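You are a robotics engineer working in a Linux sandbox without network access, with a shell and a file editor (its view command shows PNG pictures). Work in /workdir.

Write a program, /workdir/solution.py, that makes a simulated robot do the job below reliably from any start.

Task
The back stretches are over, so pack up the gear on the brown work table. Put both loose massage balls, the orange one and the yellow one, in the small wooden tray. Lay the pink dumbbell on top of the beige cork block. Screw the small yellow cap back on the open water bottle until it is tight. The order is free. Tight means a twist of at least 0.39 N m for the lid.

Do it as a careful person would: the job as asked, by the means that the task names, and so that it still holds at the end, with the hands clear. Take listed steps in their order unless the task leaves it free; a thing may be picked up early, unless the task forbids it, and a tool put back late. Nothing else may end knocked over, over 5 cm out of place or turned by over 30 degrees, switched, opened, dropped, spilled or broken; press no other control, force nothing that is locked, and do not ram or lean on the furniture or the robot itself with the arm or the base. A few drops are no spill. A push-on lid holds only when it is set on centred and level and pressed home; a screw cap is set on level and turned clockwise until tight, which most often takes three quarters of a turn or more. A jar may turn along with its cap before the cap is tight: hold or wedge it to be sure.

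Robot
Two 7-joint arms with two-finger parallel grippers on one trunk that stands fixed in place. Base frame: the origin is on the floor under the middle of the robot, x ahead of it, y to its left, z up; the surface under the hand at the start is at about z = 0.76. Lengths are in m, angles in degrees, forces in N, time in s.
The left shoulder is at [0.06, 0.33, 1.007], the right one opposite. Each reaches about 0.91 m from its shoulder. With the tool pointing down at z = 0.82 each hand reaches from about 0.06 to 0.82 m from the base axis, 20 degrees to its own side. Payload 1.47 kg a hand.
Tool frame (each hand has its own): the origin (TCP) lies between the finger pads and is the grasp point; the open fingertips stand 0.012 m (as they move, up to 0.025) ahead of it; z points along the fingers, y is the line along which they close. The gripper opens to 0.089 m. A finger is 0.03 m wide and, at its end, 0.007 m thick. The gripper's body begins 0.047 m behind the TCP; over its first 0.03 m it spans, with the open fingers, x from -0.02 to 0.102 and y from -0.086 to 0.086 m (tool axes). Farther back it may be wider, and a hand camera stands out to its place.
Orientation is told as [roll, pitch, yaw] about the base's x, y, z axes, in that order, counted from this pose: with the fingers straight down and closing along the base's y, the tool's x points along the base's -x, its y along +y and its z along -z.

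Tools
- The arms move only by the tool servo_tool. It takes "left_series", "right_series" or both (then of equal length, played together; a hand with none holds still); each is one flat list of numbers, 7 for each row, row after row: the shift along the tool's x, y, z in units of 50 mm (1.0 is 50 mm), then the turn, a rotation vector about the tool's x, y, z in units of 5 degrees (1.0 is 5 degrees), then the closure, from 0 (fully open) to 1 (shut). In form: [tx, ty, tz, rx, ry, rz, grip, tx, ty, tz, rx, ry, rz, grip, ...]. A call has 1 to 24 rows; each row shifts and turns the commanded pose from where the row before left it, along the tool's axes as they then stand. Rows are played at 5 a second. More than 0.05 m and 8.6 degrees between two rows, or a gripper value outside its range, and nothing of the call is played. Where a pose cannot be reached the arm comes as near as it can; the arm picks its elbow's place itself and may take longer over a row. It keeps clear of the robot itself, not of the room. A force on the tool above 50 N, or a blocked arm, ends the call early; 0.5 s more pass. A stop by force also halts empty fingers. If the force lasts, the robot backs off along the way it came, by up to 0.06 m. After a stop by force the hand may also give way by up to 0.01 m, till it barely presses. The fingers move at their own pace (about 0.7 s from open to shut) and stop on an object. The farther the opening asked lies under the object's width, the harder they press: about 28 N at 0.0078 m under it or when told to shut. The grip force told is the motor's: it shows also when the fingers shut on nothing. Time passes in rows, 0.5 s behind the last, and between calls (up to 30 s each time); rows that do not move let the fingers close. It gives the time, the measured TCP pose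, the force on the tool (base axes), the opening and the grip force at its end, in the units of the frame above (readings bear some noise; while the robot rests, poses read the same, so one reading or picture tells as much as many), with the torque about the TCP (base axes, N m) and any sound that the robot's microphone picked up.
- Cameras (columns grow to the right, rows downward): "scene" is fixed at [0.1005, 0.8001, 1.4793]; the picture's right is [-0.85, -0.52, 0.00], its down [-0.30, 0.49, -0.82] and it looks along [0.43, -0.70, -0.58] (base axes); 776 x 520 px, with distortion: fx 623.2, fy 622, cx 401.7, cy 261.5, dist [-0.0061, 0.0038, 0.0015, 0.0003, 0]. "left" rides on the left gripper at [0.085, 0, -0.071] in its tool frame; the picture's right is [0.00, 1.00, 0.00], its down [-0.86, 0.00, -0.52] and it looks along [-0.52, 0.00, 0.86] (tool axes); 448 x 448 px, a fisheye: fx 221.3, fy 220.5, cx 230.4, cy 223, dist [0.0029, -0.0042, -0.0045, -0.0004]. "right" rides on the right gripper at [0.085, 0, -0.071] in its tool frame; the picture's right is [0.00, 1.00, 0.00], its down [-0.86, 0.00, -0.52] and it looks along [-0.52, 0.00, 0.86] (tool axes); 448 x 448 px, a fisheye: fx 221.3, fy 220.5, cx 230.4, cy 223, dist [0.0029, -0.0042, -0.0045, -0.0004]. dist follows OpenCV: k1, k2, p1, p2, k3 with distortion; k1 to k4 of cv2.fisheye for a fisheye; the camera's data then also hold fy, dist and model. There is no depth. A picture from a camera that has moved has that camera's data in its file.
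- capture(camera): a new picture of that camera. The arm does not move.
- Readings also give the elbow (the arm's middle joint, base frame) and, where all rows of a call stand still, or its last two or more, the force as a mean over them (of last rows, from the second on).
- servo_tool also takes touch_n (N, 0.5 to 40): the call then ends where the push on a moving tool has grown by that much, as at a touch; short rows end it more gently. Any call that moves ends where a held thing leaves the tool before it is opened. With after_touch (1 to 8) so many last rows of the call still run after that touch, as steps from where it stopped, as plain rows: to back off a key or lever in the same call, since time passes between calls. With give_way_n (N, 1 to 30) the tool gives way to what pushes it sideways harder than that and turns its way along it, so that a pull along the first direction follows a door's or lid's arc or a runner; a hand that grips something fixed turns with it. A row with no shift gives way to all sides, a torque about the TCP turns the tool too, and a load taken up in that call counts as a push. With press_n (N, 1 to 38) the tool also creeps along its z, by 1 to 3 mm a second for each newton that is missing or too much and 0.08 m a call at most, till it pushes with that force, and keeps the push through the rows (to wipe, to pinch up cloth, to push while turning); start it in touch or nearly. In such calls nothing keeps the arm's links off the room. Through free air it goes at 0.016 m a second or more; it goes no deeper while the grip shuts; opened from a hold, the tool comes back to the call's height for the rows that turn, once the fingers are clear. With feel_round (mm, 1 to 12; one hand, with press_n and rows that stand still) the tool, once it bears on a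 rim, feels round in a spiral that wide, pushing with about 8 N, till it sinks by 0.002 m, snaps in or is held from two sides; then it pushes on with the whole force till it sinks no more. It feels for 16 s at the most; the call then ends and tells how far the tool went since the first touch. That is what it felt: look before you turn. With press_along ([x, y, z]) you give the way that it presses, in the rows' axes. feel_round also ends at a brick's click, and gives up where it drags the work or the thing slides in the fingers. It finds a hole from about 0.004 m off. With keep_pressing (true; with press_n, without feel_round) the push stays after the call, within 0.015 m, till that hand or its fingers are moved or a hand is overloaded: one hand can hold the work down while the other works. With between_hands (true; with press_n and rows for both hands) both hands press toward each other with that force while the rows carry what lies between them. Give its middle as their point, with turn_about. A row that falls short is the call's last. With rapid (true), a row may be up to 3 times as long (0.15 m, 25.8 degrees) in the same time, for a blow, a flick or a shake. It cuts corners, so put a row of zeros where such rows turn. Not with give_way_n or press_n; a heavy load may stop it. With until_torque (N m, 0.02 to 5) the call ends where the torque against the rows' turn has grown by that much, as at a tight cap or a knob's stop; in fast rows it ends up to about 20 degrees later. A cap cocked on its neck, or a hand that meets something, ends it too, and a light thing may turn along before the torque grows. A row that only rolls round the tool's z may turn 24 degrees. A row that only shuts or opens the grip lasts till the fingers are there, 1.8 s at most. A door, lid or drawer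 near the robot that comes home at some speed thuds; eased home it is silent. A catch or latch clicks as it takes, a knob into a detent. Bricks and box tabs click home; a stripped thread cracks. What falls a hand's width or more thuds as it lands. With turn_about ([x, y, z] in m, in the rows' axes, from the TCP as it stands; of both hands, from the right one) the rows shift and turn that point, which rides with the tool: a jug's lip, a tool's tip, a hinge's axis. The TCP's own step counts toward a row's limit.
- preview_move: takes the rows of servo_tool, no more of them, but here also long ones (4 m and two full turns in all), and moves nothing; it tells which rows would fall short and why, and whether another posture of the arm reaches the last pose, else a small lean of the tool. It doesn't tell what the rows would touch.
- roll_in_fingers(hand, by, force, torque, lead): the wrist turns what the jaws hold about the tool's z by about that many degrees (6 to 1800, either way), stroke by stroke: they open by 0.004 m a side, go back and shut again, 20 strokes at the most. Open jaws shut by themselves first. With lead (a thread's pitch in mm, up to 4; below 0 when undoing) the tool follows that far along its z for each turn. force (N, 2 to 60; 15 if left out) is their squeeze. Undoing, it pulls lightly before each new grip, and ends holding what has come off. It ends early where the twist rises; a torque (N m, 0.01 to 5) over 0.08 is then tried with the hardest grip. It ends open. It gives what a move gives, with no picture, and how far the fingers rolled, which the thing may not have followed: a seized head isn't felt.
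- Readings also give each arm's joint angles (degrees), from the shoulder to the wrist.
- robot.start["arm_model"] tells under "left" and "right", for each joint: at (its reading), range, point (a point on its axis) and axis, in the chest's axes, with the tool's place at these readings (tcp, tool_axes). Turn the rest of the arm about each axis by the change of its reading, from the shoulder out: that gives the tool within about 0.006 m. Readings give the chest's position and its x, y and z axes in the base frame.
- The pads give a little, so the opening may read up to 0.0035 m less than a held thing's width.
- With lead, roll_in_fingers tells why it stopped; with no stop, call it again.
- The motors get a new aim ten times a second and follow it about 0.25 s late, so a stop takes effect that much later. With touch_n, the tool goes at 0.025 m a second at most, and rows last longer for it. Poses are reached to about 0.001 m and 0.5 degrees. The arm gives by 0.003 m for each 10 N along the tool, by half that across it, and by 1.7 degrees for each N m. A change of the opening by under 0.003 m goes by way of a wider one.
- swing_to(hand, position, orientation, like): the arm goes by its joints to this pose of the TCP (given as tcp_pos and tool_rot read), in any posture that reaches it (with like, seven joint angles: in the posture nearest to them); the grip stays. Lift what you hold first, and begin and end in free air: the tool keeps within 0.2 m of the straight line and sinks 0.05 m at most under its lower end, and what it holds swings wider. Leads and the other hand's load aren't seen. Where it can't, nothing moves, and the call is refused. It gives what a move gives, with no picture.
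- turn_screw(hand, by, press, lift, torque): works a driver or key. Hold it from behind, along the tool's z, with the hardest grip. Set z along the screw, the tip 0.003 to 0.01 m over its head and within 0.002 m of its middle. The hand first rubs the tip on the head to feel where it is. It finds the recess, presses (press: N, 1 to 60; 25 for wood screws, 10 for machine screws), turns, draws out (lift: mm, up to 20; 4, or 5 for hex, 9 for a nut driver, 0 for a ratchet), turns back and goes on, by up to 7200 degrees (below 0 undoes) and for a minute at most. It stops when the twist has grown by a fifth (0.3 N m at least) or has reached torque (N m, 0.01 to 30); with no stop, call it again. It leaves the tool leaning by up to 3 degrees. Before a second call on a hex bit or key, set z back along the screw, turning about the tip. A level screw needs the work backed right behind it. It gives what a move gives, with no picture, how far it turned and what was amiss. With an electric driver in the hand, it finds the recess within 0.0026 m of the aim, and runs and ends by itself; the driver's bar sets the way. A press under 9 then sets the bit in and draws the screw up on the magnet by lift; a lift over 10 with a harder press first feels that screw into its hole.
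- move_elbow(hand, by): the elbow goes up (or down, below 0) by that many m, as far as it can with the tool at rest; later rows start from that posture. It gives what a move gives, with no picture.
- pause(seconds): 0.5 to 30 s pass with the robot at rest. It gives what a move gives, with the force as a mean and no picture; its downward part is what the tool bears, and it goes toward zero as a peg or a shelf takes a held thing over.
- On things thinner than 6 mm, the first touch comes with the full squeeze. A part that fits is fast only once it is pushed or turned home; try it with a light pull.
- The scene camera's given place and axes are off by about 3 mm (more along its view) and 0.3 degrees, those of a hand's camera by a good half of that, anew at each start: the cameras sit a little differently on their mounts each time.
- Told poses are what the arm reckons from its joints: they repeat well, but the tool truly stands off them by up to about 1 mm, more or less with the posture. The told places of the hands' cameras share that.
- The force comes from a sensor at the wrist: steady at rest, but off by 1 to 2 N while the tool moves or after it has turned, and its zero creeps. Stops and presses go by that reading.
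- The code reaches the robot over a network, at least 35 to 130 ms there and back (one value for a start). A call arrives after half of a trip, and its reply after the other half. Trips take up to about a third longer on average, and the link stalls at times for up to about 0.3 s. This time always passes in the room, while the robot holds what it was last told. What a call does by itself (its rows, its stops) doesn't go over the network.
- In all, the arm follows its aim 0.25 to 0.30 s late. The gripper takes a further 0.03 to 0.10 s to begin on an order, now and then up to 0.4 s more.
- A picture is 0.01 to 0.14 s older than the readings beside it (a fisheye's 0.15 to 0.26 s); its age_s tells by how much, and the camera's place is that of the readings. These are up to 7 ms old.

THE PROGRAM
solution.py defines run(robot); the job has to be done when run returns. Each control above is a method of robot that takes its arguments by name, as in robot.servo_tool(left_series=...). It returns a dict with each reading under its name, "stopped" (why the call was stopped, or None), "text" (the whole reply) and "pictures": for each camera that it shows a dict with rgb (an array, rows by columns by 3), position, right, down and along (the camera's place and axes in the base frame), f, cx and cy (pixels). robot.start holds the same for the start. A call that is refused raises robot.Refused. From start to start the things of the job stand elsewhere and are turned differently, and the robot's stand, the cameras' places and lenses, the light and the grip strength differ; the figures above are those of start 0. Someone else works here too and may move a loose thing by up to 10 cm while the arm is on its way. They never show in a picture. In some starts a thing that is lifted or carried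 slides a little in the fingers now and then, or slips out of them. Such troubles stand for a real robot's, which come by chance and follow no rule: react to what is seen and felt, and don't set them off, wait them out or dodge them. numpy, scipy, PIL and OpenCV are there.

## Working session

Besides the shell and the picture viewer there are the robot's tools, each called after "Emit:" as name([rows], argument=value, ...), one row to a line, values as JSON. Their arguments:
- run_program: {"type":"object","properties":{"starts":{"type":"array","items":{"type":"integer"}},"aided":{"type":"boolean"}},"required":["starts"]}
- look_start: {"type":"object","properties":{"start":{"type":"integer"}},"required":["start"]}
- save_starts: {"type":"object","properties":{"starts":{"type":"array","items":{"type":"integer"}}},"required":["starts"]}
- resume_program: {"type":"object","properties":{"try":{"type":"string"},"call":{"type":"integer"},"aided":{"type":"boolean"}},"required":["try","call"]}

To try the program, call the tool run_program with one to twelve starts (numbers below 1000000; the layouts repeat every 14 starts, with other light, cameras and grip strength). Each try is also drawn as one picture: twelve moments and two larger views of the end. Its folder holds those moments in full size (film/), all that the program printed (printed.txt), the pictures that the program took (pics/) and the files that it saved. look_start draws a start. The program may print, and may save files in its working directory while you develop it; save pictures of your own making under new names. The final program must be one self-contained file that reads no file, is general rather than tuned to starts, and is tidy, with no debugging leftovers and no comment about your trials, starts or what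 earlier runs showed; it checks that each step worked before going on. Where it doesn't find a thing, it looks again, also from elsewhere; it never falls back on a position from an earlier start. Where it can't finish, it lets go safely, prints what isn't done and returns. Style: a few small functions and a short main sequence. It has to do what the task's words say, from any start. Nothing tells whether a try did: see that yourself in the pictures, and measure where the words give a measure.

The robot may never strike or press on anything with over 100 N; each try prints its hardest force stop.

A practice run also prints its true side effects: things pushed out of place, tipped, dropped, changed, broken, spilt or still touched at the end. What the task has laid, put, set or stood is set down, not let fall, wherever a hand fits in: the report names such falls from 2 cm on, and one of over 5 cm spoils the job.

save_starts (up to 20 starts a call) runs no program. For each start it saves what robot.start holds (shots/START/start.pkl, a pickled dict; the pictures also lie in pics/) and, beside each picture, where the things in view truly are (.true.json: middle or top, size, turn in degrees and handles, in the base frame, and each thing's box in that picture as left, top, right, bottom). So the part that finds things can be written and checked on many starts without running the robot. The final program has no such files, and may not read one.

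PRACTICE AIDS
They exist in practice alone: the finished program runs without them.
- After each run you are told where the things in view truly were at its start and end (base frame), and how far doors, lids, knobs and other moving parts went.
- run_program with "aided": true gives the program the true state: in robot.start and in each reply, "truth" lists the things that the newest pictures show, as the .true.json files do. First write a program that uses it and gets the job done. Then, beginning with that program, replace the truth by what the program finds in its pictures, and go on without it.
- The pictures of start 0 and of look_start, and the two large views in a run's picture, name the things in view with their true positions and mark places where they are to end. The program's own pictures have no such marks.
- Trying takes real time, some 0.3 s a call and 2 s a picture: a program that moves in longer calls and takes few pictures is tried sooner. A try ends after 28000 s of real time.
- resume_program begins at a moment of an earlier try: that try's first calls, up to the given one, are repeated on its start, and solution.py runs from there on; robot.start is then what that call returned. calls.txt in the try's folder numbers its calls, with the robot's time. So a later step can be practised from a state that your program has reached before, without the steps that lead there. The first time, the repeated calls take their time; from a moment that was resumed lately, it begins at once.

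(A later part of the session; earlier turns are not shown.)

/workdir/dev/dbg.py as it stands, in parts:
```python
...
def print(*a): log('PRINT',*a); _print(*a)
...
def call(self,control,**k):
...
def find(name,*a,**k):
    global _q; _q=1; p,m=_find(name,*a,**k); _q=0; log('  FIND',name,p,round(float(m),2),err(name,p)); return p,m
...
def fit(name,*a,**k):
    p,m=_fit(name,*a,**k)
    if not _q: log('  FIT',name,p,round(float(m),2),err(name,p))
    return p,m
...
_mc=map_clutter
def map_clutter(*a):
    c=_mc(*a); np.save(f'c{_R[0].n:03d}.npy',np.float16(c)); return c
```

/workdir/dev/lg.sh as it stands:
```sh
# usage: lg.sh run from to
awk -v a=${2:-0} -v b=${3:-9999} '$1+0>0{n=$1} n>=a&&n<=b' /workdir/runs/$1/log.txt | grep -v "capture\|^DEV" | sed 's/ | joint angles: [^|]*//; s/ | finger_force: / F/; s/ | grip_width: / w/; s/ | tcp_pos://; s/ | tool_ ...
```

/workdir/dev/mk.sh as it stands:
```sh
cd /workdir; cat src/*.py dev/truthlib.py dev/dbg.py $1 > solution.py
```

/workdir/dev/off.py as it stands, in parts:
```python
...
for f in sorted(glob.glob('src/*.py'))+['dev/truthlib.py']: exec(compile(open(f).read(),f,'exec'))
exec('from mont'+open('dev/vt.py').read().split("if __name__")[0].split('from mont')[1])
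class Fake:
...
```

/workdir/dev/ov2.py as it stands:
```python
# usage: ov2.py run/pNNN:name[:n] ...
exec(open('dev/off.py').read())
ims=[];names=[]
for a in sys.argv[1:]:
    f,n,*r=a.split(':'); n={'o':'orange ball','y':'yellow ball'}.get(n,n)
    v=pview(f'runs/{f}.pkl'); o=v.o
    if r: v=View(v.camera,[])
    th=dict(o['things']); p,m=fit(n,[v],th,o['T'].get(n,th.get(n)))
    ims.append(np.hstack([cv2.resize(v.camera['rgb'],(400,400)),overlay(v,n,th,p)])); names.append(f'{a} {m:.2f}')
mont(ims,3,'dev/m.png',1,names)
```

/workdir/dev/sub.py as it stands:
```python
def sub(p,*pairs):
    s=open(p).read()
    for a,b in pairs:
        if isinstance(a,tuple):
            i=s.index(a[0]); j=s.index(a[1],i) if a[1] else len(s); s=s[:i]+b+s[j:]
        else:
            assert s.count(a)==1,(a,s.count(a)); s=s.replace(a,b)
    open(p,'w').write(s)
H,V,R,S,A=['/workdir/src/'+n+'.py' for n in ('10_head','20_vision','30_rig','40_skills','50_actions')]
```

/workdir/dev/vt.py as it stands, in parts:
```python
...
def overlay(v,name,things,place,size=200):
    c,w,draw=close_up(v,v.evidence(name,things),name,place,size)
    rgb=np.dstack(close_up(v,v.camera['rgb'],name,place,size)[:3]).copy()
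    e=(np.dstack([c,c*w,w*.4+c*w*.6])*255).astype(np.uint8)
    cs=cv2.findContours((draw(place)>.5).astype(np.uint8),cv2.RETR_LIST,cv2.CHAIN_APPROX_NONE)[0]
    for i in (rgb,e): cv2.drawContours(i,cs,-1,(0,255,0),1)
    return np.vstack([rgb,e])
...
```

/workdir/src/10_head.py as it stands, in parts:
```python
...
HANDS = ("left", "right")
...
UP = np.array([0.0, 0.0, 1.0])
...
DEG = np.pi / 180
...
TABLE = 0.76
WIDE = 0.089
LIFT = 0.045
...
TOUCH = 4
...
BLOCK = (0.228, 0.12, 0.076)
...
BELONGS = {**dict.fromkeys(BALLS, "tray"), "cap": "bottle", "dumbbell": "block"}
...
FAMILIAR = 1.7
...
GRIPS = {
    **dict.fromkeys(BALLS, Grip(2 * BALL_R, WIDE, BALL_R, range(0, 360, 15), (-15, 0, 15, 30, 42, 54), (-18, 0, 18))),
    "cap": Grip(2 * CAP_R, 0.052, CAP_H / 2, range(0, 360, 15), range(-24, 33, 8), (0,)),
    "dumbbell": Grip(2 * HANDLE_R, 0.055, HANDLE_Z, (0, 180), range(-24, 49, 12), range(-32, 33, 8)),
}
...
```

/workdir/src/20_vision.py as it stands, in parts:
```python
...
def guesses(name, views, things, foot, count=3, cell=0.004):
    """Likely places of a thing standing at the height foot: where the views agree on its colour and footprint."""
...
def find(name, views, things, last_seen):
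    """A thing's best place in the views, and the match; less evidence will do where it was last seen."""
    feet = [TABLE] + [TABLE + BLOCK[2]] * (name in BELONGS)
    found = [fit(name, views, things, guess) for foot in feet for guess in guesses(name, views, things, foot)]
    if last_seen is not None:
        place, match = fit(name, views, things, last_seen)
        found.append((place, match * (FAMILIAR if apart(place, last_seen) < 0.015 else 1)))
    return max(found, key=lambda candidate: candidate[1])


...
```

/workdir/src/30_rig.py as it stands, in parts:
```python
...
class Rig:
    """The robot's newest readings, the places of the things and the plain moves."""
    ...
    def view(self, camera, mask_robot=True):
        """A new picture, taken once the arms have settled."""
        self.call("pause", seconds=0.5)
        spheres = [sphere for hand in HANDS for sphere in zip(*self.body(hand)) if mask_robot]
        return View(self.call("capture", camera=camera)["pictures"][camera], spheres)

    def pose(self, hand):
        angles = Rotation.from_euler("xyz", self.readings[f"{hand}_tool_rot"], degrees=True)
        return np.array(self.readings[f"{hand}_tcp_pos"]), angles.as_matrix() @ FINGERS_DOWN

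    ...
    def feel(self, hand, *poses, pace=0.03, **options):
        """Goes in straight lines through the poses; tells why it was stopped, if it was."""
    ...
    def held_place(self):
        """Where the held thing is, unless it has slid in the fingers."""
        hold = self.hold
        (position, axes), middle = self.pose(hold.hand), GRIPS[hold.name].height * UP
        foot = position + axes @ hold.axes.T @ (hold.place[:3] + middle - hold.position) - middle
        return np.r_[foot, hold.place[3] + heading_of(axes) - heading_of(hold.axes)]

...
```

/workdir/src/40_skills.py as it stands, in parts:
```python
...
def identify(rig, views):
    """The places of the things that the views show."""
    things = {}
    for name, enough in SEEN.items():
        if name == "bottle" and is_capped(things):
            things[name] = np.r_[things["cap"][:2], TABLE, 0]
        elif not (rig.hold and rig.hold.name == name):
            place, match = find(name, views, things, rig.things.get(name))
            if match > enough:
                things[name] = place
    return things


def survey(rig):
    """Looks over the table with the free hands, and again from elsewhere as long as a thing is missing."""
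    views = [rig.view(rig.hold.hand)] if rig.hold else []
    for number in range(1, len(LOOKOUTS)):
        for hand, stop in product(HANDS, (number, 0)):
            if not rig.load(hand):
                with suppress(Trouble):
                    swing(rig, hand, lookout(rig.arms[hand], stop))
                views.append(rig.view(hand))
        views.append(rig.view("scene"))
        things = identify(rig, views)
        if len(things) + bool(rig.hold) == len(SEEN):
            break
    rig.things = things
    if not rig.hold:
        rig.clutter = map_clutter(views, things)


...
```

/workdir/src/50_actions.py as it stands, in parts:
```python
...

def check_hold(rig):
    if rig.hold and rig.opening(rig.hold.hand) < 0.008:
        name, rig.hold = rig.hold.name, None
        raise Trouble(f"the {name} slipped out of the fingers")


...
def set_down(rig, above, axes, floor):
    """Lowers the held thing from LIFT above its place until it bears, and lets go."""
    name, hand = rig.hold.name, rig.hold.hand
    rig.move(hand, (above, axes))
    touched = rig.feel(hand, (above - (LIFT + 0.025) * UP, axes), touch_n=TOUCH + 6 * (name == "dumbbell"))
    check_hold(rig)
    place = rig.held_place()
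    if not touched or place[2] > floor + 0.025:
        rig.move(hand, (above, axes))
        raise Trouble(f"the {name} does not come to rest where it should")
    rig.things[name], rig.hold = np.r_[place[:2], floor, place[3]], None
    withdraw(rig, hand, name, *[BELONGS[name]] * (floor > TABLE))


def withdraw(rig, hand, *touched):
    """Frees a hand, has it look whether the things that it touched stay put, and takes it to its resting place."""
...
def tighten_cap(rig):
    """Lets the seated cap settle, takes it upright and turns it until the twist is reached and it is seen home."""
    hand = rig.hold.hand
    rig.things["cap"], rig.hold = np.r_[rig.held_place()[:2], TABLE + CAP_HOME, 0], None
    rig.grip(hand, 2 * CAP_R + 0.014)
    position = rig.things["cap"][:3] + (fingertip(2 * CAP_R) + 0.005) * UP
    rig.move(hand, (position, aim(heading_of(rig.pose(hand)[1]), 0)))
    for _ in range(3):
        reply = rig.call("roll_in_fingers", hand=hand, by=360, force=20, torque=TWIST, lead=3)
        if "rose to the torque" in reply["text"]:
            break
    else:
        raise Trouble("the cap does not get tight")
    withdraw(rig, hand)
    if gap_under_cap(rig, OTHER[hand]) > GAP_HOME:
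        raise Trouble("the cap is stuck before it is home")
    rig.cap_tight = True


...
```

View /workdir/dev/m.png

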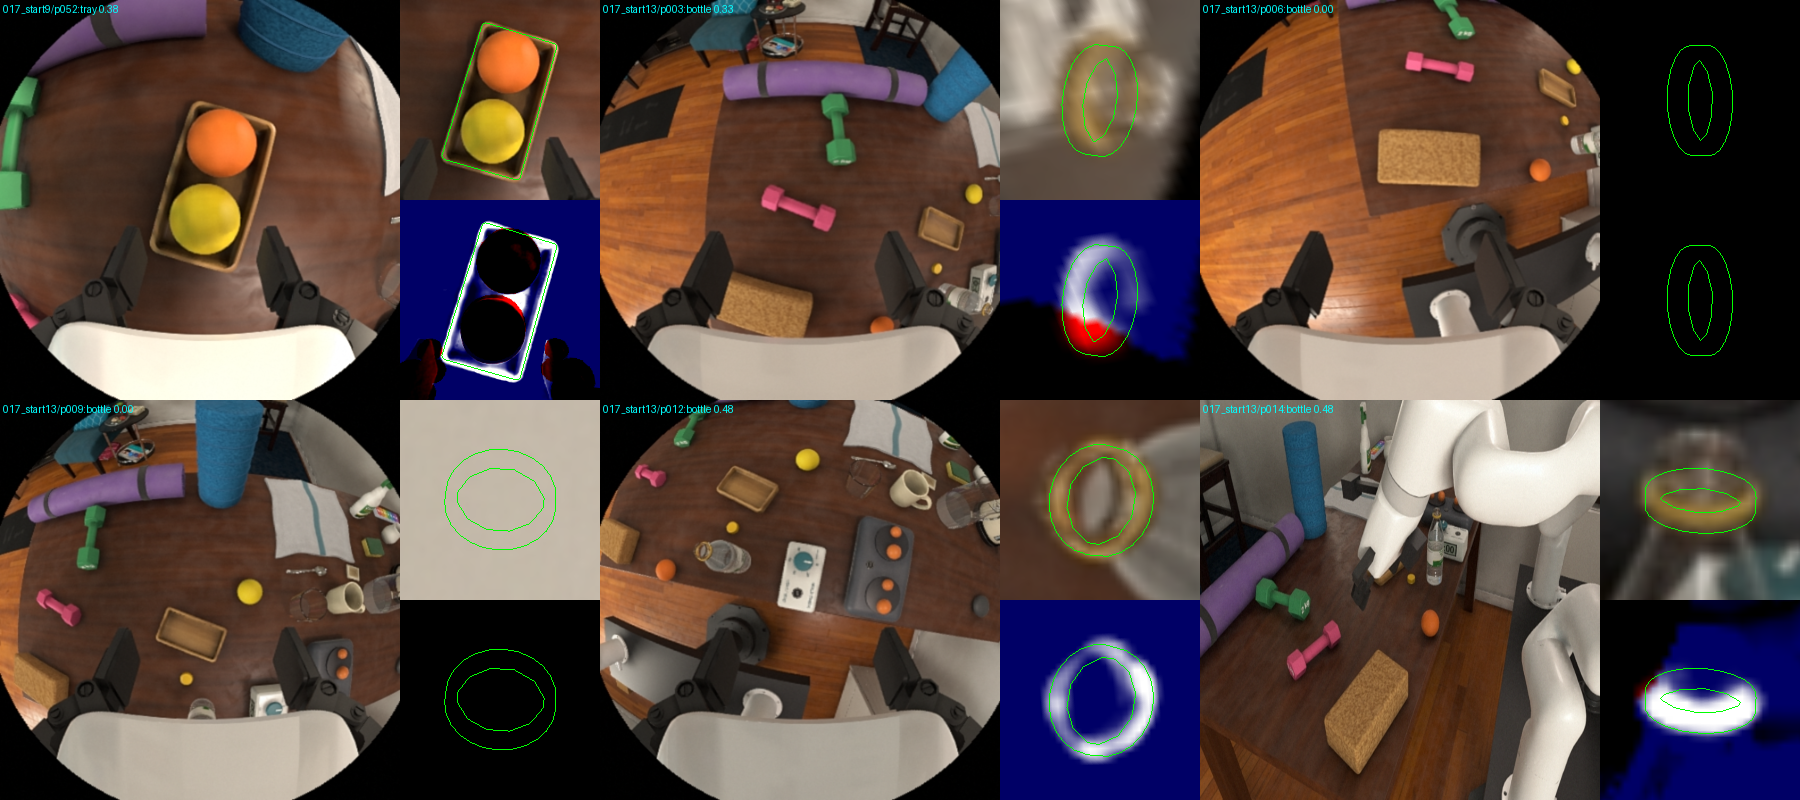

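```bash
cd /workdir && python3 - <<'E'
exec(open('dev/sub.py').read())
sub(V,(('    feet = [TABLE] + [TABLE','\n\ndef map_clutter'),'''    def rated(guess):
        place, match = fit(name, views, things, guess)
        stayed = any(np.linalg.norm(place[:3] - old[:3]) < 0.015 for old in last_seen)
        return place, match * (FAMILIAR if stayed else 1)

    feet = [TABLE] + [TABLE + BLOCK[2]] * (name in BELONGS)
    likely = last_seen + [guess for foot in feet for guess in guesses(name, views, things, foot)]
    return rated(max(map(rated, likely), key=lambda candidate: candidate[1])[0])
'''))
sub(S,('find(name, views, things, rig.things.get(name))','find(name, views, things, [rig.things[name]] if name in rig.things else [])'),
('def survey(rig):','def survey(rig, views=()):'),('    views = [rig.view(rig.hold.hand)] if rig.hold else []\n','    views = list(views)\n'))
sub(A,('''        check_hold(rig)
    for hand in sorted''','''        check_hold(rig)
    close_views = [rig.view(hand) for hand in HANDS]
    for hand in sorted'''),('''                withdraw(rig, hand)
    survey(rig)''','''                withdraw(rig, hand)
    survey(rig, close_views)'''),
('''    touched = rig.feel(hand, (above - (LIFT + 0.025) * UP, axes), touch_n=TOUCH + 6 * (name == "dumbbell"))
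''','''    below = above + (floor - 0.02 - rig.held_place()[2]) * UP
    touched = rig.feel(hand, (below, axes), touch_n=TOUCH + 6 * (name == "dumbbell"))
'''),('from LIFT above its place','from above its place'))
import re
s=open('dev/vt.py').read(); print([l for l in s.split('\n') if 'close_up' in l]); s=re.sub(r'(=\s*close_up\(.*\))\n',r'\1[:3]\n',s); open('dev/vt.py','w').write(s)
E
sh dev/lg.sh 022_start18 24 33 | sed "s/ t \[[^]]*\]//" | cut -c1-170; python3 dev/ov2.py 022_start18/p033:o
cat > dev/inj.py <<'E'
# dev only: open the fingers part-way through the first carry of chosen things
_play=Rig.play; _done=set()
def play(self,hand,steps,**o):
    h=self.hold
    if h and h.hand==hand and not o and len(steps)>8 and h.name in INJECT and h.name not in _done:
        _done.add(h.name); rg=np.random.default_rng(int(self.readings['time']*1000)); k=int(rg.integers(4,len(steps)+1))
        rows=np.c_[np.divide(steps,[0.05]*3+[5*DEG]*3),[1.]*len(steps)][:k+2]; rows[k-1:,6]=1-(GRIPS[h.name].width+.012)/WIDE
        for f in range(0,len(rows),24): self.call('servo_tool',**{hand+'_series':rows[f:f+24].ravel().tolist()})
        _play(self,hand,np.zeros((3,6))); print('INJECT',h.name,k,len(steps),self.pose(hand)[0]); return 'the held thing left the tool'
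    return _play(self,hand,steps,**o)
Rig.play=play
E
(cat dev/inj.py; echo "INJECT=['cap','dumbbell','yellow ball']") > dev/x.py; sh dev/mk.sh dev/x.py
```

```text
['    c,w,draw=close_up(v,v.evidence(name,things),name,place,size)', "    rgb=np.dstack(close_up(v,v.camera['rgb'],name,place,size)[:3]).copy()"]
24 sv right 2 @38.0 [0.6224,0.0031,0.7965] [-0.1,-0.3,-150.1] f [0.1,-0.1,0.2] w0.0624 F27.7
25 sv right 12 @41.5 [0.7893,-0.1571,0.8592] [-0.2,30.0,-158.4] f [0.0,0.0,-1.6] w0.0624 F28.0
 FIT tray [ 0.8223 -0.1456 0.76 0.3946] 0.76 err [4.3 2.4 0. ] 0.6
28 sv right 3 @43.9 [0.8551,-0.132,0.8602] [0.0,30.2,-157.7] f [0.3,0.1,-1.1] w0.0624 F27.5
29 sv right {'touch_n': 4} 3 @47.1 [0.8551,-0.1322,0.8032] [0.1,30.1,-157.1] f [0.2,0.1,-0.2] w0.0624 F27.8| row 3 (right hand): TOUCH
30 sv right 2 @48.3 [0.8546,-0.132,0.8023] [0.1,30.1,-157.1] f [-0.4,0.0,-1.9] w0.0712 F0.1
31 sv right 4 @49.7 [0.8383,-0.1397,0.8712] [0.1,30.1,-157.1] f [0.1,-0.1,-0.6] w0.0712 F0.0
 FIT orange ball [ 0.8261 -0.1403 0.766 -0.123 ] 0.43 err [21.1 10.7 0.5] -0.0
PRINT Looking again,since the orange ball is not where it was.Traceback (most recent call last):
  File "/workdir/dev/ov2.py", line 9, in <module>
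    ims.append(np.hstack([cv2.resize(v.camera['rgb'],(400,400)),overlay(v,n,th,p)])); names.append(f'{a} {m:.2f}')
                                                                ~~~~~~~^^^^^^^^^^
  File "<string>", line 28, in overlay
  File "src/20_vision.py", line 114, in close_up
    return Crop(*cv2.split(view.sample(evidence, sheet)), draw, pixel, depth)
TypeError: Crop.__new__() takes 6 positional arguments but 7 were given
```

```bash
cd /workdir && wc -l src/*.py && cat src/10_head.py src/20_vision.py
```

```text
  251 src/10_head.py
  201 src/20_vision.py
  230 src/30_rig.py
  173 src/40_skills.py
  257 src/50_actions.py
 1112 total
"""Packs up the gear: balls into the tray, cap onto the bottle, dumbbell onto the cork block.

A thing's place is (x, y, height of its foot, turn). Lengths are in m and angles in radians.
"""
from collections import namedtuple
from contextlib import suppress
from functools import cache
from itertools import pairwise, product

import cv2
import numpy as np
from scipy import ndimage
from scipy.sparse.csgraph import dijkstra
from scipy.spatial.distance import cdist
from scipy.spatial.transform import Rotation

HANDS = ("left", "right")
OTHER = {"left": "right", "right": "left"}
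BALLS = ("orange ball", "yellow ball")
UP = np.array([0.0, 0.0, 1.0])
FINGERS_DOWN = np.diag([-1.0, 1.0, -1.0])
DEG = np.pi / 180
ROUND = np.linspace(0, 2 * np.pi, 25)
TABLE = 0.76
WIDE = 0.089
LIFT = 0.045
HOVER = 0.07
RELEASE = 0.009
TOUCH = 4
TWIST = 0.5
TRIES, ROUNDS = 4, 2
EASY_REACH, MOST_DRAWN = 0.875, 0.036

BALL_R = 0.0315
TRAY, TRAY_FLOOR, TRAY_WALL = (0.16, 0.09, 0.028), 0.006, 0.006
BLOCK = (0.228, 0.12, 0.076)
HANDLE_R, HANDLE_Z = 0.0135, 0.025
CAP_R, CAP_H = 0.016, 0.013
BOTTLE_R, BOTTLE_H = 0.032, 0.213
RING_R, RING_Z = (0.0125, 0.0155), (0.1965, 0.2015)
BALL_PLAY = TRAY[0] / 2 - TRAY_WALL - BALL_R
CAP_SEATED, CAP_HOME = 0.2067, 0.204
GAP_SEATED, GAP_HOME = 0.008, 0.0032
SUPPORTS = ("block", "tray")
OBLONG = (*SUPPORTS, "dumbbell")
BELONGS = {**dict.fromkeys(BALLS, "tray"), "cap": "bottle", "dumbbell": "block"}

# How well each thing has to match its outline to count as seen, in the order in which they are sought.
SEEN = {**dict.fromkeys(BALLS, 0.63), "dumbbell": 0.55, "cap": 0.55, "bottle": 0.31, "block": 0.62, "tray": 0.58}
FAMILIAR = 1.7

# How each thing is held: its width, the opening round it, the height of its middle, and the angles (degrees) to try.
Grip = namedtuple("Grip", "width opening height headings tilts leans")
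GRIPS = {
    **dict.fromkeys(BALLS, Grip(2 * BALL_R, WIDE, BALL_R, range(0, 360, 15), (-15, 0, 15, 30, 42, 54), (-18, 0, 18))),
    "cap": Grip(2 * CAP_R, 0.052, CAP_H / 2, range(0, 360, 15), range(-24, 33, 8), (0,)),
    "dumbbell": Grip(2 * HANDLE_R, 0.055, HANDLE_Z, (0, 180), range(-24, 49, 12), range(-32, 33, 8)),
}

# Where the left hand looks from (x, y, z, heading, tilt), the right one mirrored; it rests at the first.
LOOKOUTS = [(0.42, 0.40, 1.16, -0.2, 0.45), (0.68, 0.22, 1.16, 0, 0.7), (0.48, 0.02, 1.15, -0.5, 0.4),
            (0.68, 0.48, 1.14, 0, 0.6)]

# The space over the table that is searched and mapped.
CELL = 0.01
GRID = np.moveaxis(np.mgrid[0.3:1.2:CELL, -0.7:0.62:CELL, TABLE:TABLE + 0.135:CELL], 0, -1)

# Ramps (from no to yes) for the lower end of the hue, its upper end, the saturation and the brightness.
COLOURS = {
    "orange ball": ((8, 13), (38, 32), (0.64, 0.74), (0.7, 1.2)),
    "yellow ball": ((33, 40), (75, 66), (0.35, 0.55), (0.5, 0.9)),
    "cap": ((30, 38), (72, 64), (0.3, 0.5), (0.5, 0.9)),
    "bottle": ((28, 36), (72, 64), (0.25, 0.5), (0.7, 1.2)),
    "dumbbell": ((-42, -32), (2, -6), (0.3, 0.45), (0.4, 0.7)),
    "block": ((24, 28), (44, 39), (0.28, 0.38), (0.6, 1.0)),
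    "tray": ((23.5, 27.5), (44, 39), (0.25, 0.35), (0.4, 0.9)),
    "label": ((-92, -91), (272, 271), (0.4, 0.25), (0.8, 1.2)),
    "ground": ((-2, 5), (44, 39), (0.15, 0.25), (0.2, 0.4)),
}

# Rounded boxes in each thing's own frame: middle, half sizes, rounding.
SOLIDS = {
    **{ball: [((0, 0, BALL_R), (0, 0, 0), BALL_R)] for ball in BALLS},
    "tray": [((0, 0, TRAY[2] / 2), np.divide(TRAY, 2) - 0.005, 0.005)],
    "block": [((0, 0, BLOCK[2] / 2), np.divide(BLOCK, 2) - 0.007, 0.007)],
    "dumbbell": [((x, 0, HANDLE_Z), (0.004, 0.011, 0.009), 0.016) for x in (-0.068, 0.068)]
    + [((0, 0, HANDLE_Z), (0.05, 0, 0), HANDLE_R)],
    "cap": [((0, 0, 0), (0, 0, 0), CAP_R)],
    "bottle": [((0, 0, 0.075), (0, 0, 0.075), BOTTLE_R), ((0, 0, 0.18), (0, 0, 0.02), 0.018)],
}

# Capsules round the arm in each link's own frame: link, one end, the other end, radius.
LINKS = [
    (1, (0, 0, 0), (0, 0, 0.08), 0.06), (1, (0.07, 0, 0.07), (0.16, 0, 0), 0.06),
    (2, (-0.08, 0, 0), (0, 0.052, 0), 0.062), (3, (0, 0, -0.075), (0.085, 0.078, -0.065), 0.058),
    (3, (0.09, 0.078, -0.01), (0.17, 0.078, 0), 0.057), (4, (-0.11, 0, -0.03), (0, 0, -0.04), 0.053),
    (5, (0, 0, 0.018), (0, 0.076, 0), 0.055), (5, (0.04, 0.076, 0), (0.1, 0.076, 0), 0.05),
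    (6, (0, -0.015, -0.112), (0, 0.015, -0.112), 0.042), (6, (0, -0.03, -0.075), (0, 0.03, -0.075), 0.033),
    (6, (-0.035, -0.01, -0.1), (-0.035, 0.01, -0.1), 0.025), (6, (0.055, 0, -0.108), (0.089, 0, -0.081), 0.023),
]

Crop = namedtuple("Crop", "colour weight draw pixel depth")
Choice = namedtuple("Choice", "cost hand position axes posture outside")
Hold = namedtuple("Hold", "name hand position axes place load")


class Trouble(Exception):
    """A step did not go as planned."""


# ---------------------------------------------------------------- geometry

def unit(v):
    return v / np.linalg.norm(v, axis=-1, keepdims=True)


def turn(vector):
    return Rotation.from_rotvec(vector).as_matrix()


def turn_between(a, b):
    return Rotation.from_matrix(b @ np.swapaxes(a, -1, -2)).as_rotvec()


def aim(heading, tilt, lean=0.0):
    """Tool axes with the camera toward heading, the fingers tilted that way from straight down and leant aside."""
    return turn(heading * UP) @ turn([lean, 0, 0]) @ turn([0, -tilt, 0]) @ np.diag([1.0, -1.0, -1.0])


def heading_of(axes):
    return np.arctan2(axes[0, 1], -axes[1, 1])


def wrapped(angle):
    return (angle + np.pi) % (2 * np.pi) - np.pi


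def placed(points, place):
    return np.asarray(points) @ turn(place[3] * UP).T + place[:3]


def within(points, place):
    return (points - place[:3]) @ turn(place[3] * UP)


def follow(position, axes, place, new_place):
    """Where a tool pose goes when it moves along with a thing."""
    return placed(within(position, place), new_place), turn((new_place[3] - place[3]) * UP) @ axes


def apart(a, b):
    return np.linalg.norm(a[:2] - b[:2])


def fingertip(opening):
    """How far the fingertips stand ahead of the TCP; they swing on links."""
    return np.sqrt(0.055 ** 2 - (opening / 2 - 0.009) ** 2) - 0.03


def lowest(axes, opening):
    """How far the lowest corner of the fingers is under the TCP."""
    return abs(axes[2]) @ (0.015, opening / 2 + 0.007, fingertip(opening))


def distance_to(name, place, points):
    local = within(points, place)
    gaps = [np.linalg.norm(np.maximum(abs(local - middle) - half, 0), axis=-1) - rounding
            for middle, half, rounding in SOLIDS[name]]
    if name == "tray":
        return np.maximum(gaps[0], (np.divide(TRAY[:2], 2) - TRAY_WALL - abs(local[..., :2])).min(axis=-1))
    return np.min(gaps, axis=0)


class Arm:
    """One arm's kinematics and shape. Joint angles come in batches, one posture to a row."""

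    def __init__(self, start, hand):
        model, chest, axes = start["arm_model"][hand], start["chest position"], np.array(start["chest axes"])
        self.side = 1 if hand == "right" else -1
        self.zero = np.radians(model["at"])
        self.low, self.high = (np.radians(model["range"]) + [8 * DEG, -8 * DEG]).T
        self.low[3], self.low[5], self.high[5] = np.radians([34, 12, 125])  # elbow and wrist stay moderately bent
        self.points, self.axes = model["point"] @ axes + chest, unit(model["axis"] @ axes)
        self.tcp = model["tcp"] @ axes + chest
        self.tool_axes = Rotation.from_matrix((model["tool_axes"] @ axes).T).as_matrix()
        self.shoulder = self.points[0]
        frames = self.link_frames()
        self.hull = np.array([[link, *(frames[link][0] + p @ frames[link][1]), radius]
                              for link, a, b, radius in LINKS for p in np.linspace(a, b, 3)])

    def link_frames(self):
        shoulder, _, upper, elbow, wrist, _, flange = self.points

        def frame(origin, along, toward, joint):
            return origin, np.array([along, unit(toward - (toward @ along) * along), self.side * self.axes[joint]])

        arm, forearm = unit(upper - shoulder), self.axes[4] * np.sign(self.axes[4] @ (wrist - elbow))
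        return {1: frame(shoulder, arm, elbow - upper, 1), 2: frame(upper, arm, elbow - upper, 3),
                3: frame(elbow, forearm, wrist - elbow, 3), 4: frame(wrist, forearm, wrist - elbow, 5),
                5: frame(wrist, self.tool_axes[:, 2], flange - wrist, 5), 6: (self.tcp, self.tool_axes.T)}

    def bearing(self, point):
        return np.arctan2(point[..., 1] - self.shoulder[1], point[..., 0] - self.shoulder[0])

    def links(self, q):
        """Each link's turn and shift away from the model's posture."""
        turns = turn(((q - self.zero)[..., None] * self.axes).reshape(-1, 3)).reshape(-1, 7, 3, 3)
        shifts = self.points - np.einsum("nlij,lj->nli", turns, self.points)
        for i in range(1, 7):
            shifts[:, i] = shifts[:, i - 1] + np.einsum("nij,nj->ni", turns[:, i - 1], shifts[:, i])
            turns[:, i] = turns[:, i - 1] @ turns[:, i]
        return turns, shifts

    def tool(self, q):
        turns, shifts = self.links(q)
        return turns[:, 6] @ self.tcp + shifts[:, 6], turns[:, 6] @ self.tool_axes

    def solve(self, q, position, axes, rounds=4, ease=np.ones(7)):
        """Goes from q to the tool poses by least joint motion, as the servo does; tells which got there."""
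        for _ in range(rounds):
            turns, shifts = self.links(q)
            tcp = turns[:, 6] @ self.tcp + shifts[:, 6]
            error = np.hstack([position - tcp, 0.3 * turn_between(turns[:, 6] @ self.tool_axes, axes)])
            hinges = np.einsum("nlij,lj->nli", turns, self.axes)
            levers = tcp[:, None] - np.einsum("nlij,lj->nli", turns, self.points) - shifts
            jacobian = np.concatenate([np.cross(hinges, levers), 0.3 * hinges], axis=2)
            eased = jacobian * np.asarray(ease)[:, None]
            step = (eased @ np.linalg.solve(jacobian.mT @ eased + 1e-5 * np.eye(6), error[..., None]))[..., 0]
            q = q + step / np.maximum(1, abs(step).max(axis=1, keepdims=True) / 0.4)
        return q, (np.linalg.norm(error, axis=1) < 5e-4) & ((q > self.low) & (q < self.high)).all(axis=1)

    def posture(self, position, axes, swivel=0.0, wrist=0.0):
        """Elbow-up postures for the tool poses."""
        q = np.tile([0, 0.3, swivel, 1.9, wrist, 1.0, 0], (len(position), 1))
        q[:, 0] = self.side * self.bearing(position) - swivel
        q, _ = self.solve(q, position, axes, 25, (1, 1, 0.02, 1, 1, 1, 20))
        q[:, 4::2] = wrapped(q[:, 4::2])
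        return self.solve(q, position, axes)

    def spheres(self, q, opening, load=()):
        """Middles and radii of spheres round the arm, its fingers and a load (x, y, z, radius in tool axes)."""
        finger = [(-0.009, 0.004, 0.006, 0.006), (0.009, 0.004, 0.006, 0.006), (-0.007, 0.008, 0.025, 0.009),
                  (0.007, 0.008, 0.025, 0.009), (0, 0.014, 0.046, 0.015), (0, 0.026, 0.072, 0.018)]
        hand = np.array([(x, side * (opening / 2 + out), fingertip(opening) - back, radius)
                         for x, out, back, radius in finger for side in (-1, 1)] + list(load))
        hull = np.vstack([self.hull, np.c_[[6] * len(hand), self.tcp + hand[:, :3] @ self.tool_axes.T, hand[:, 3]]])
        turns, shifts = self.links(q)
        link = hull[:, 0].astype(int)
        return np.einsum("nsij,sj->nsi", turns[:, link], hull[:, 1:4]) + shifts[:, link], hull[:, 4]


# ---------------------------------------------------------------- vision

def band(radii, heights, angles):
    return np.array([(r * np.cos(a), r * np.sin(a), z) for r, z, a in product(radii, heights, angles)])


@cache
def sphere():
    return np.vstack([band([np.cos(a)], [np.sin(a)], ROUND) for a in np.linspace(-1.4, 1.4, 9)])


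@cache
def coloured_parts(name):
    """Points on the convex parts that bear a thing's colour; of the clear bottle, that is its neck ring."""
    if name == "cap":
        return [band([CAP_R], (0, CAP_H - 0.001), ROUND)]
    if name == "bottle":
        return [band(RING_R, RING_Z, ROUND[i:i + 3]) for i in range(0, 24, 2)]
    return [np.vstack([corner + rounding * sphere()
                       for corner in np.unique(middle + np.array([*product((-1, 1), repeat=3)]) * half, axis=0)])
            for middle, half, rounding in SOLIDS[name]]


def silhouette(parts, size):
    """Fills the convex parts, given in pixels, on a square picture."""
    picture = np.zeros((4 * size, 4 * size), np.uint8)
    for part in parts:
        cv2.fillConvexPoly(picture, cv2.convexHull(np.round(32 * part + 12).astype(np.int32)), 255, shift=3)
    return cv2.resize(picture, (size, size), interpolation=cv2.INTER_AREA) / np.float32(255)


def ramp(values, zero, one):
    return np.clip((values - zero) / (one - zero), 0, 1)


class View:
    """A picture with its camera. Colours are counted against that of the bare table in it."""

    def __init__(self, camera, robot_spheres):
        self.camera, self.position = camera, np.asarray(camera["position"])
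        smooth = cv2.GaussianBlur(camera["rgb"].astype(np.float32) / 255, (0, 0), 0.7)
        hue, saturation, value = cv2.split(cv2.cvtColor(smooth, cv2.COLOR_RGB2HSV))
        hue = (hue + 90) % 360 - 90
        samples = self.sample(cv2.merge([hue, saturation, value]), GRID[8:-20, 20:-20, 0]).reshape(-1, 3)
        wood = samples[(abs(samples[:, 0] - 18) < 9) & (samples[:, 1] > 0.3) & (samples[:, 2] > 0.1)]
        table_hue, table_saturation, table_value = np.median(wood, axis=0) if len(wood) > 50 else (19, 0.5, 0.3)
        self.hue, self.value = hue - np.float32(0.7 * (table_hue - 19)), value / np.float32(table_value)
        self.saturation = 1 - (1 - saturation) * np.float32((0.5 / (1 - table_saturation)) ** 0.7)
        self.ground, self.free = self.likeness("ground"), np.ones_like(value)
        for middle, radius in robot_spheres:
            ray = middle - self.position
            if np.linalg.norm(ray) > radius + 0.03 and unit(ray) @ camera["along"] > 0.3:
                self.blot(self.free, middle + radius * sphere())

    def likeness(self, name):
        low, high, saturation, value = COLOURS[name]
        return (ramp(self.hue, *low) * ramp(self.hue, *high)
                * ramp(self.saturation, *saturation) * ramp(self.value, *value))

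    def project(self, points):
        camera, k = self.camera, self.camera["dist"]
        x, y, z = np.moveaxis((points - self.position) @ np.c_[camera["right"], camera["down"], camera["along"]], -1, 0)
        if camera["model"] == "fisheye":
            radius = np.hypot(x, y) + 1e-9
            angle = np.arctan2(radius, z)
            scale = angle * np.polyval([*k[::-1], 1], np.minimum(angle, 1.4) ** 2) / radius
            x, y = x * scale, y * scale
        else:
            x, y = np.clip([x, y] / np.maximum(z, 1e-3), -2, 2)
            r2 = x * x + y * y
            scale = np.polyval([k[4], k[1], k[0], 1], r2) + 2 * (k[2] * y + k[3] * x)
            x, y = x * scale + k[3] * r2, y * scale + k[2] * r2
        return np.float32(np.stack([camera["f"] * x + camera["cx"], camera["fy"] * y + camera["cy"]], axis=-1))

    def across(self, point):
        """The directions to the right and downward, square to the line of sight to a point."""
        along = unit(point - self.position)
        right = unit(np.cross(self.camera["down"], along))
        return np.array([right, np.cross(along, right)])

    def sample(self, image, sheet):
        """What an image of this view holds where a sheet of points in space shows; 0 outside it."""
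        return cv2.remap(image, self.project(sheet), None, cv2.INTER_LINEAR)

    def blot(self, image, points):
        outline = cv2.convexHull(np.round(self.project(points)).astype(np.int32))
        cv2.fillConvexPoly(image, outline, 0)
        cv2.polylines(image, [outline], True, 0, 4)

    def evidence(self, name, things):
        """An image of how much each pixel has a thing's colour and how much it counts: not where it may be hidden."""
        colour = self.likeness(name)
        least = ramp(self.value, 0.5, 0.9) if name in ("bottle", "cap") else 0.3
        weight = self.free * np.clip(colour + self.ground * (name != "cap"), least, 1)
        for other, place in things.items():
            if other != name and (name in SUPPORTS or other not in SUPPORTS):
                for part in coloured_parts(other):
                    self.blot(weight, placed(part, place))
        return cv2.merge([colour, weight])


def close_up(view, evidence, name, place, size=96):
    """Cuts out the surroundings of a place, with a function that draws the thing in them."""
    points = placed(np.vstack(coloured_parts(name)), place)
    middle = points.mean(axis=0)
    pixel = 2 * (1.2 * np.linalg.norm(points - middle, axis=1).max() + 0.009) / size
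    along, depth, axes = unit(middle - view.position), np.linalg.norm(middle - view.position), view.across(middle)
    sheet = middle + (np.mgrid[:size, :size].T - size / 2) * pixel @ axes

    def draw(at):
        rays = [placed(part, at) - view.position for part in coloured_parts(name)]
        return silhouette([ray @ axes.T / (ray @ along)[:, None] * depth / pixel + size / 2 for ray in rays], size)

    return Crop(*cv2.split(view.sample(evidence, sheet)), draw, pixel, depth)


def overlap(crops, place, slack=0.007):
    """How well a thing's outline covers its colour (0 to 1), where each camera may be off by some slack."""
    common, either = 0, 1
    for colour, weight, draw, pixel, _ in crops:
        shape, margin = draw(place), int(slack / pixel)
        gains = cv2.matchTemplate(np.pad(weight * colour, margin), shape, cv2.TM_CCORR)
        shape = np.roll(shape, np.subtract(np.unravel_index(gains.argmax(), gains.shape), margin), (0, 1))
        around = cv2.dilate(shape, np.ones((25, 25), np.uint8))
        common += (weight * np.minimum(shape, colour)).sum()
        either += (weight * around * np.maximum(shape, colour)).sum() + 0.08 * shape.sum() / len(crops)
    return common / either


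def fit(name, views, things, place):
    """Moves a thing's outline until it covers its colour in the views; gives the place and the match (0 to 1)."""
    crops = [close_up(view, view.evidence(name, things), name, place) for view in views]
    free = np.diag([0.001, 0.001, 0, 0.015])[[0, 1, 3] if name in OBLONG else [0, 1]]

    def misfit(at, blur):
        return np.concatenate([cv2.GaussianBlur(crop.weight * (crop.draw(at) - crop.colour), (0, 0), blur).ravel()
                               / (crop.depth + 0.1) for crop in crops])

    for blur in (6, 5, 4, 3, 2, 2):
        slopes = np.array([misfit(place + step / 2, blur) - misfit(place - step / 2, blur) for step in free])
        steps = np.linalg.solve(slopes @ slopes.T + 1e-3 * np.eye(len(free)), slopes @ misfit(place, blur))
        place = place - np.clip(steps, -8, 8) @ free
    return place, overlap(crops, place)


def guesses(name, views, things, foot, count=3, cell=0.004):
    """Likely places of a thing standing at the height foot: where the views agree on its colour and footprint."""
    parts = coloured_parts(name)
    (x0, y0, _), (x1, y1, _) = GRID[0, 0, 0], GRID[-1, -1, 0]
    x, y = np.mgrid[x0:x1:cell, y0:y1:cell]

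    def agreement(colour, height):
        sheet = np.dstack([x, y, np.full_like(x, foot + height)])
        shown, weight = np.moveaxis([view.sample(view.evidence(colour, things), sheet) for view in views], -1, 0)
        return (shown * weight).sum(axis=0) / (weight.sum(axis=0) + np.float32(0.1))

    agreed, scores = agreement(name, np.vstack(parts)[:, 2].mean()), []
    if name == "tray":
        agreed = np.max([agreed] + [agreement(ball, TRAY[2]) for ball in BALLS], axis=0)
    headings = np.arange(0, np.pi, 10 * DEG) if name in OBLONG else [0]
    for heading in headings:
        inside = silhouette([(part @ turn(heading * UP).T)[:, 1::-1] / cell + 40 for part in parts], 81)
        around = cv2.dilate(inside, np.ones((9, 9), np.uint8)) - inside
        scores.append(cv2.filter2D(agreed ** 3, -1, inside / inside.sum() - 0.6 * around / around.sum()))
    if name == "bottle":
        body = np.prod([cv2.GaussianBlur(agreement("label", height), (0, 0), 4) for height in (0.05, 0.11)], axis=0)
        scores = [cv2.GaussianBlur(agreed ** 2, (0, 0), 3.5) * body]
    scores = np.array(scores)
    for _ in range(count):
        k, i, j = np.unravel_index(scores.argmax(), scores.shape)
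        yield np.array([x[i, j], y[i, j], foot, headings[k]])
        scores[:, np.hypot(x - x[i, j], y - y[i, j]) < 0.06] = -1


def find(name, views, things, last_seen):
    """A thing's best place in the views, and the match; less evidence will do where it was last seen."""
    def rated(guess):
        place, match = fit(name, views, things, guess)
        stayed = any(np.linalg.norm(place[:3] - old[:3]) < 0.015 for old in last_seen)
        return place, match * (FAMILIAR if stayed else 1)

    feet = [TABLE] + [TABLE + BLOCK[2]] * (name in BELONGS)
    likely = last_seen + [guess for foot in feet for guess in guesses(name, views, things, foot)]
    return rated(max(map(rated, likely), key=lambda candidate: candidate[1])[0])


def map_clutter(views, things):
    """The distance from each cell of GRID to whatever else stands on the table."""
    solid = np.ones(GRID.shape[:3], bool)
    for view in views:
        known = view.ground + view.likeness("dumbbell") + view.likeness("cap")
        for level in range(GRID.shape[2]):
            solid[..., level] &= view.sample(known, GRID[:, :, level]) < 0.5
    for name, place in things.items():
        solid &= distance_to(name, place, GRID) > (0.03 if name == "bottle" else 0.01)
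    solid = ndimage.binary_opening(solid, np.ones((2, 2, 1)))
    solid[..., 2:] = np.logical_and.accumulate(solid[..., 2:], axis=2)
    solid[..., :2] = solid[..., 2:3]
    return (ndimage.distance_transform_edt(~solid) - 0.7) * CELL
```

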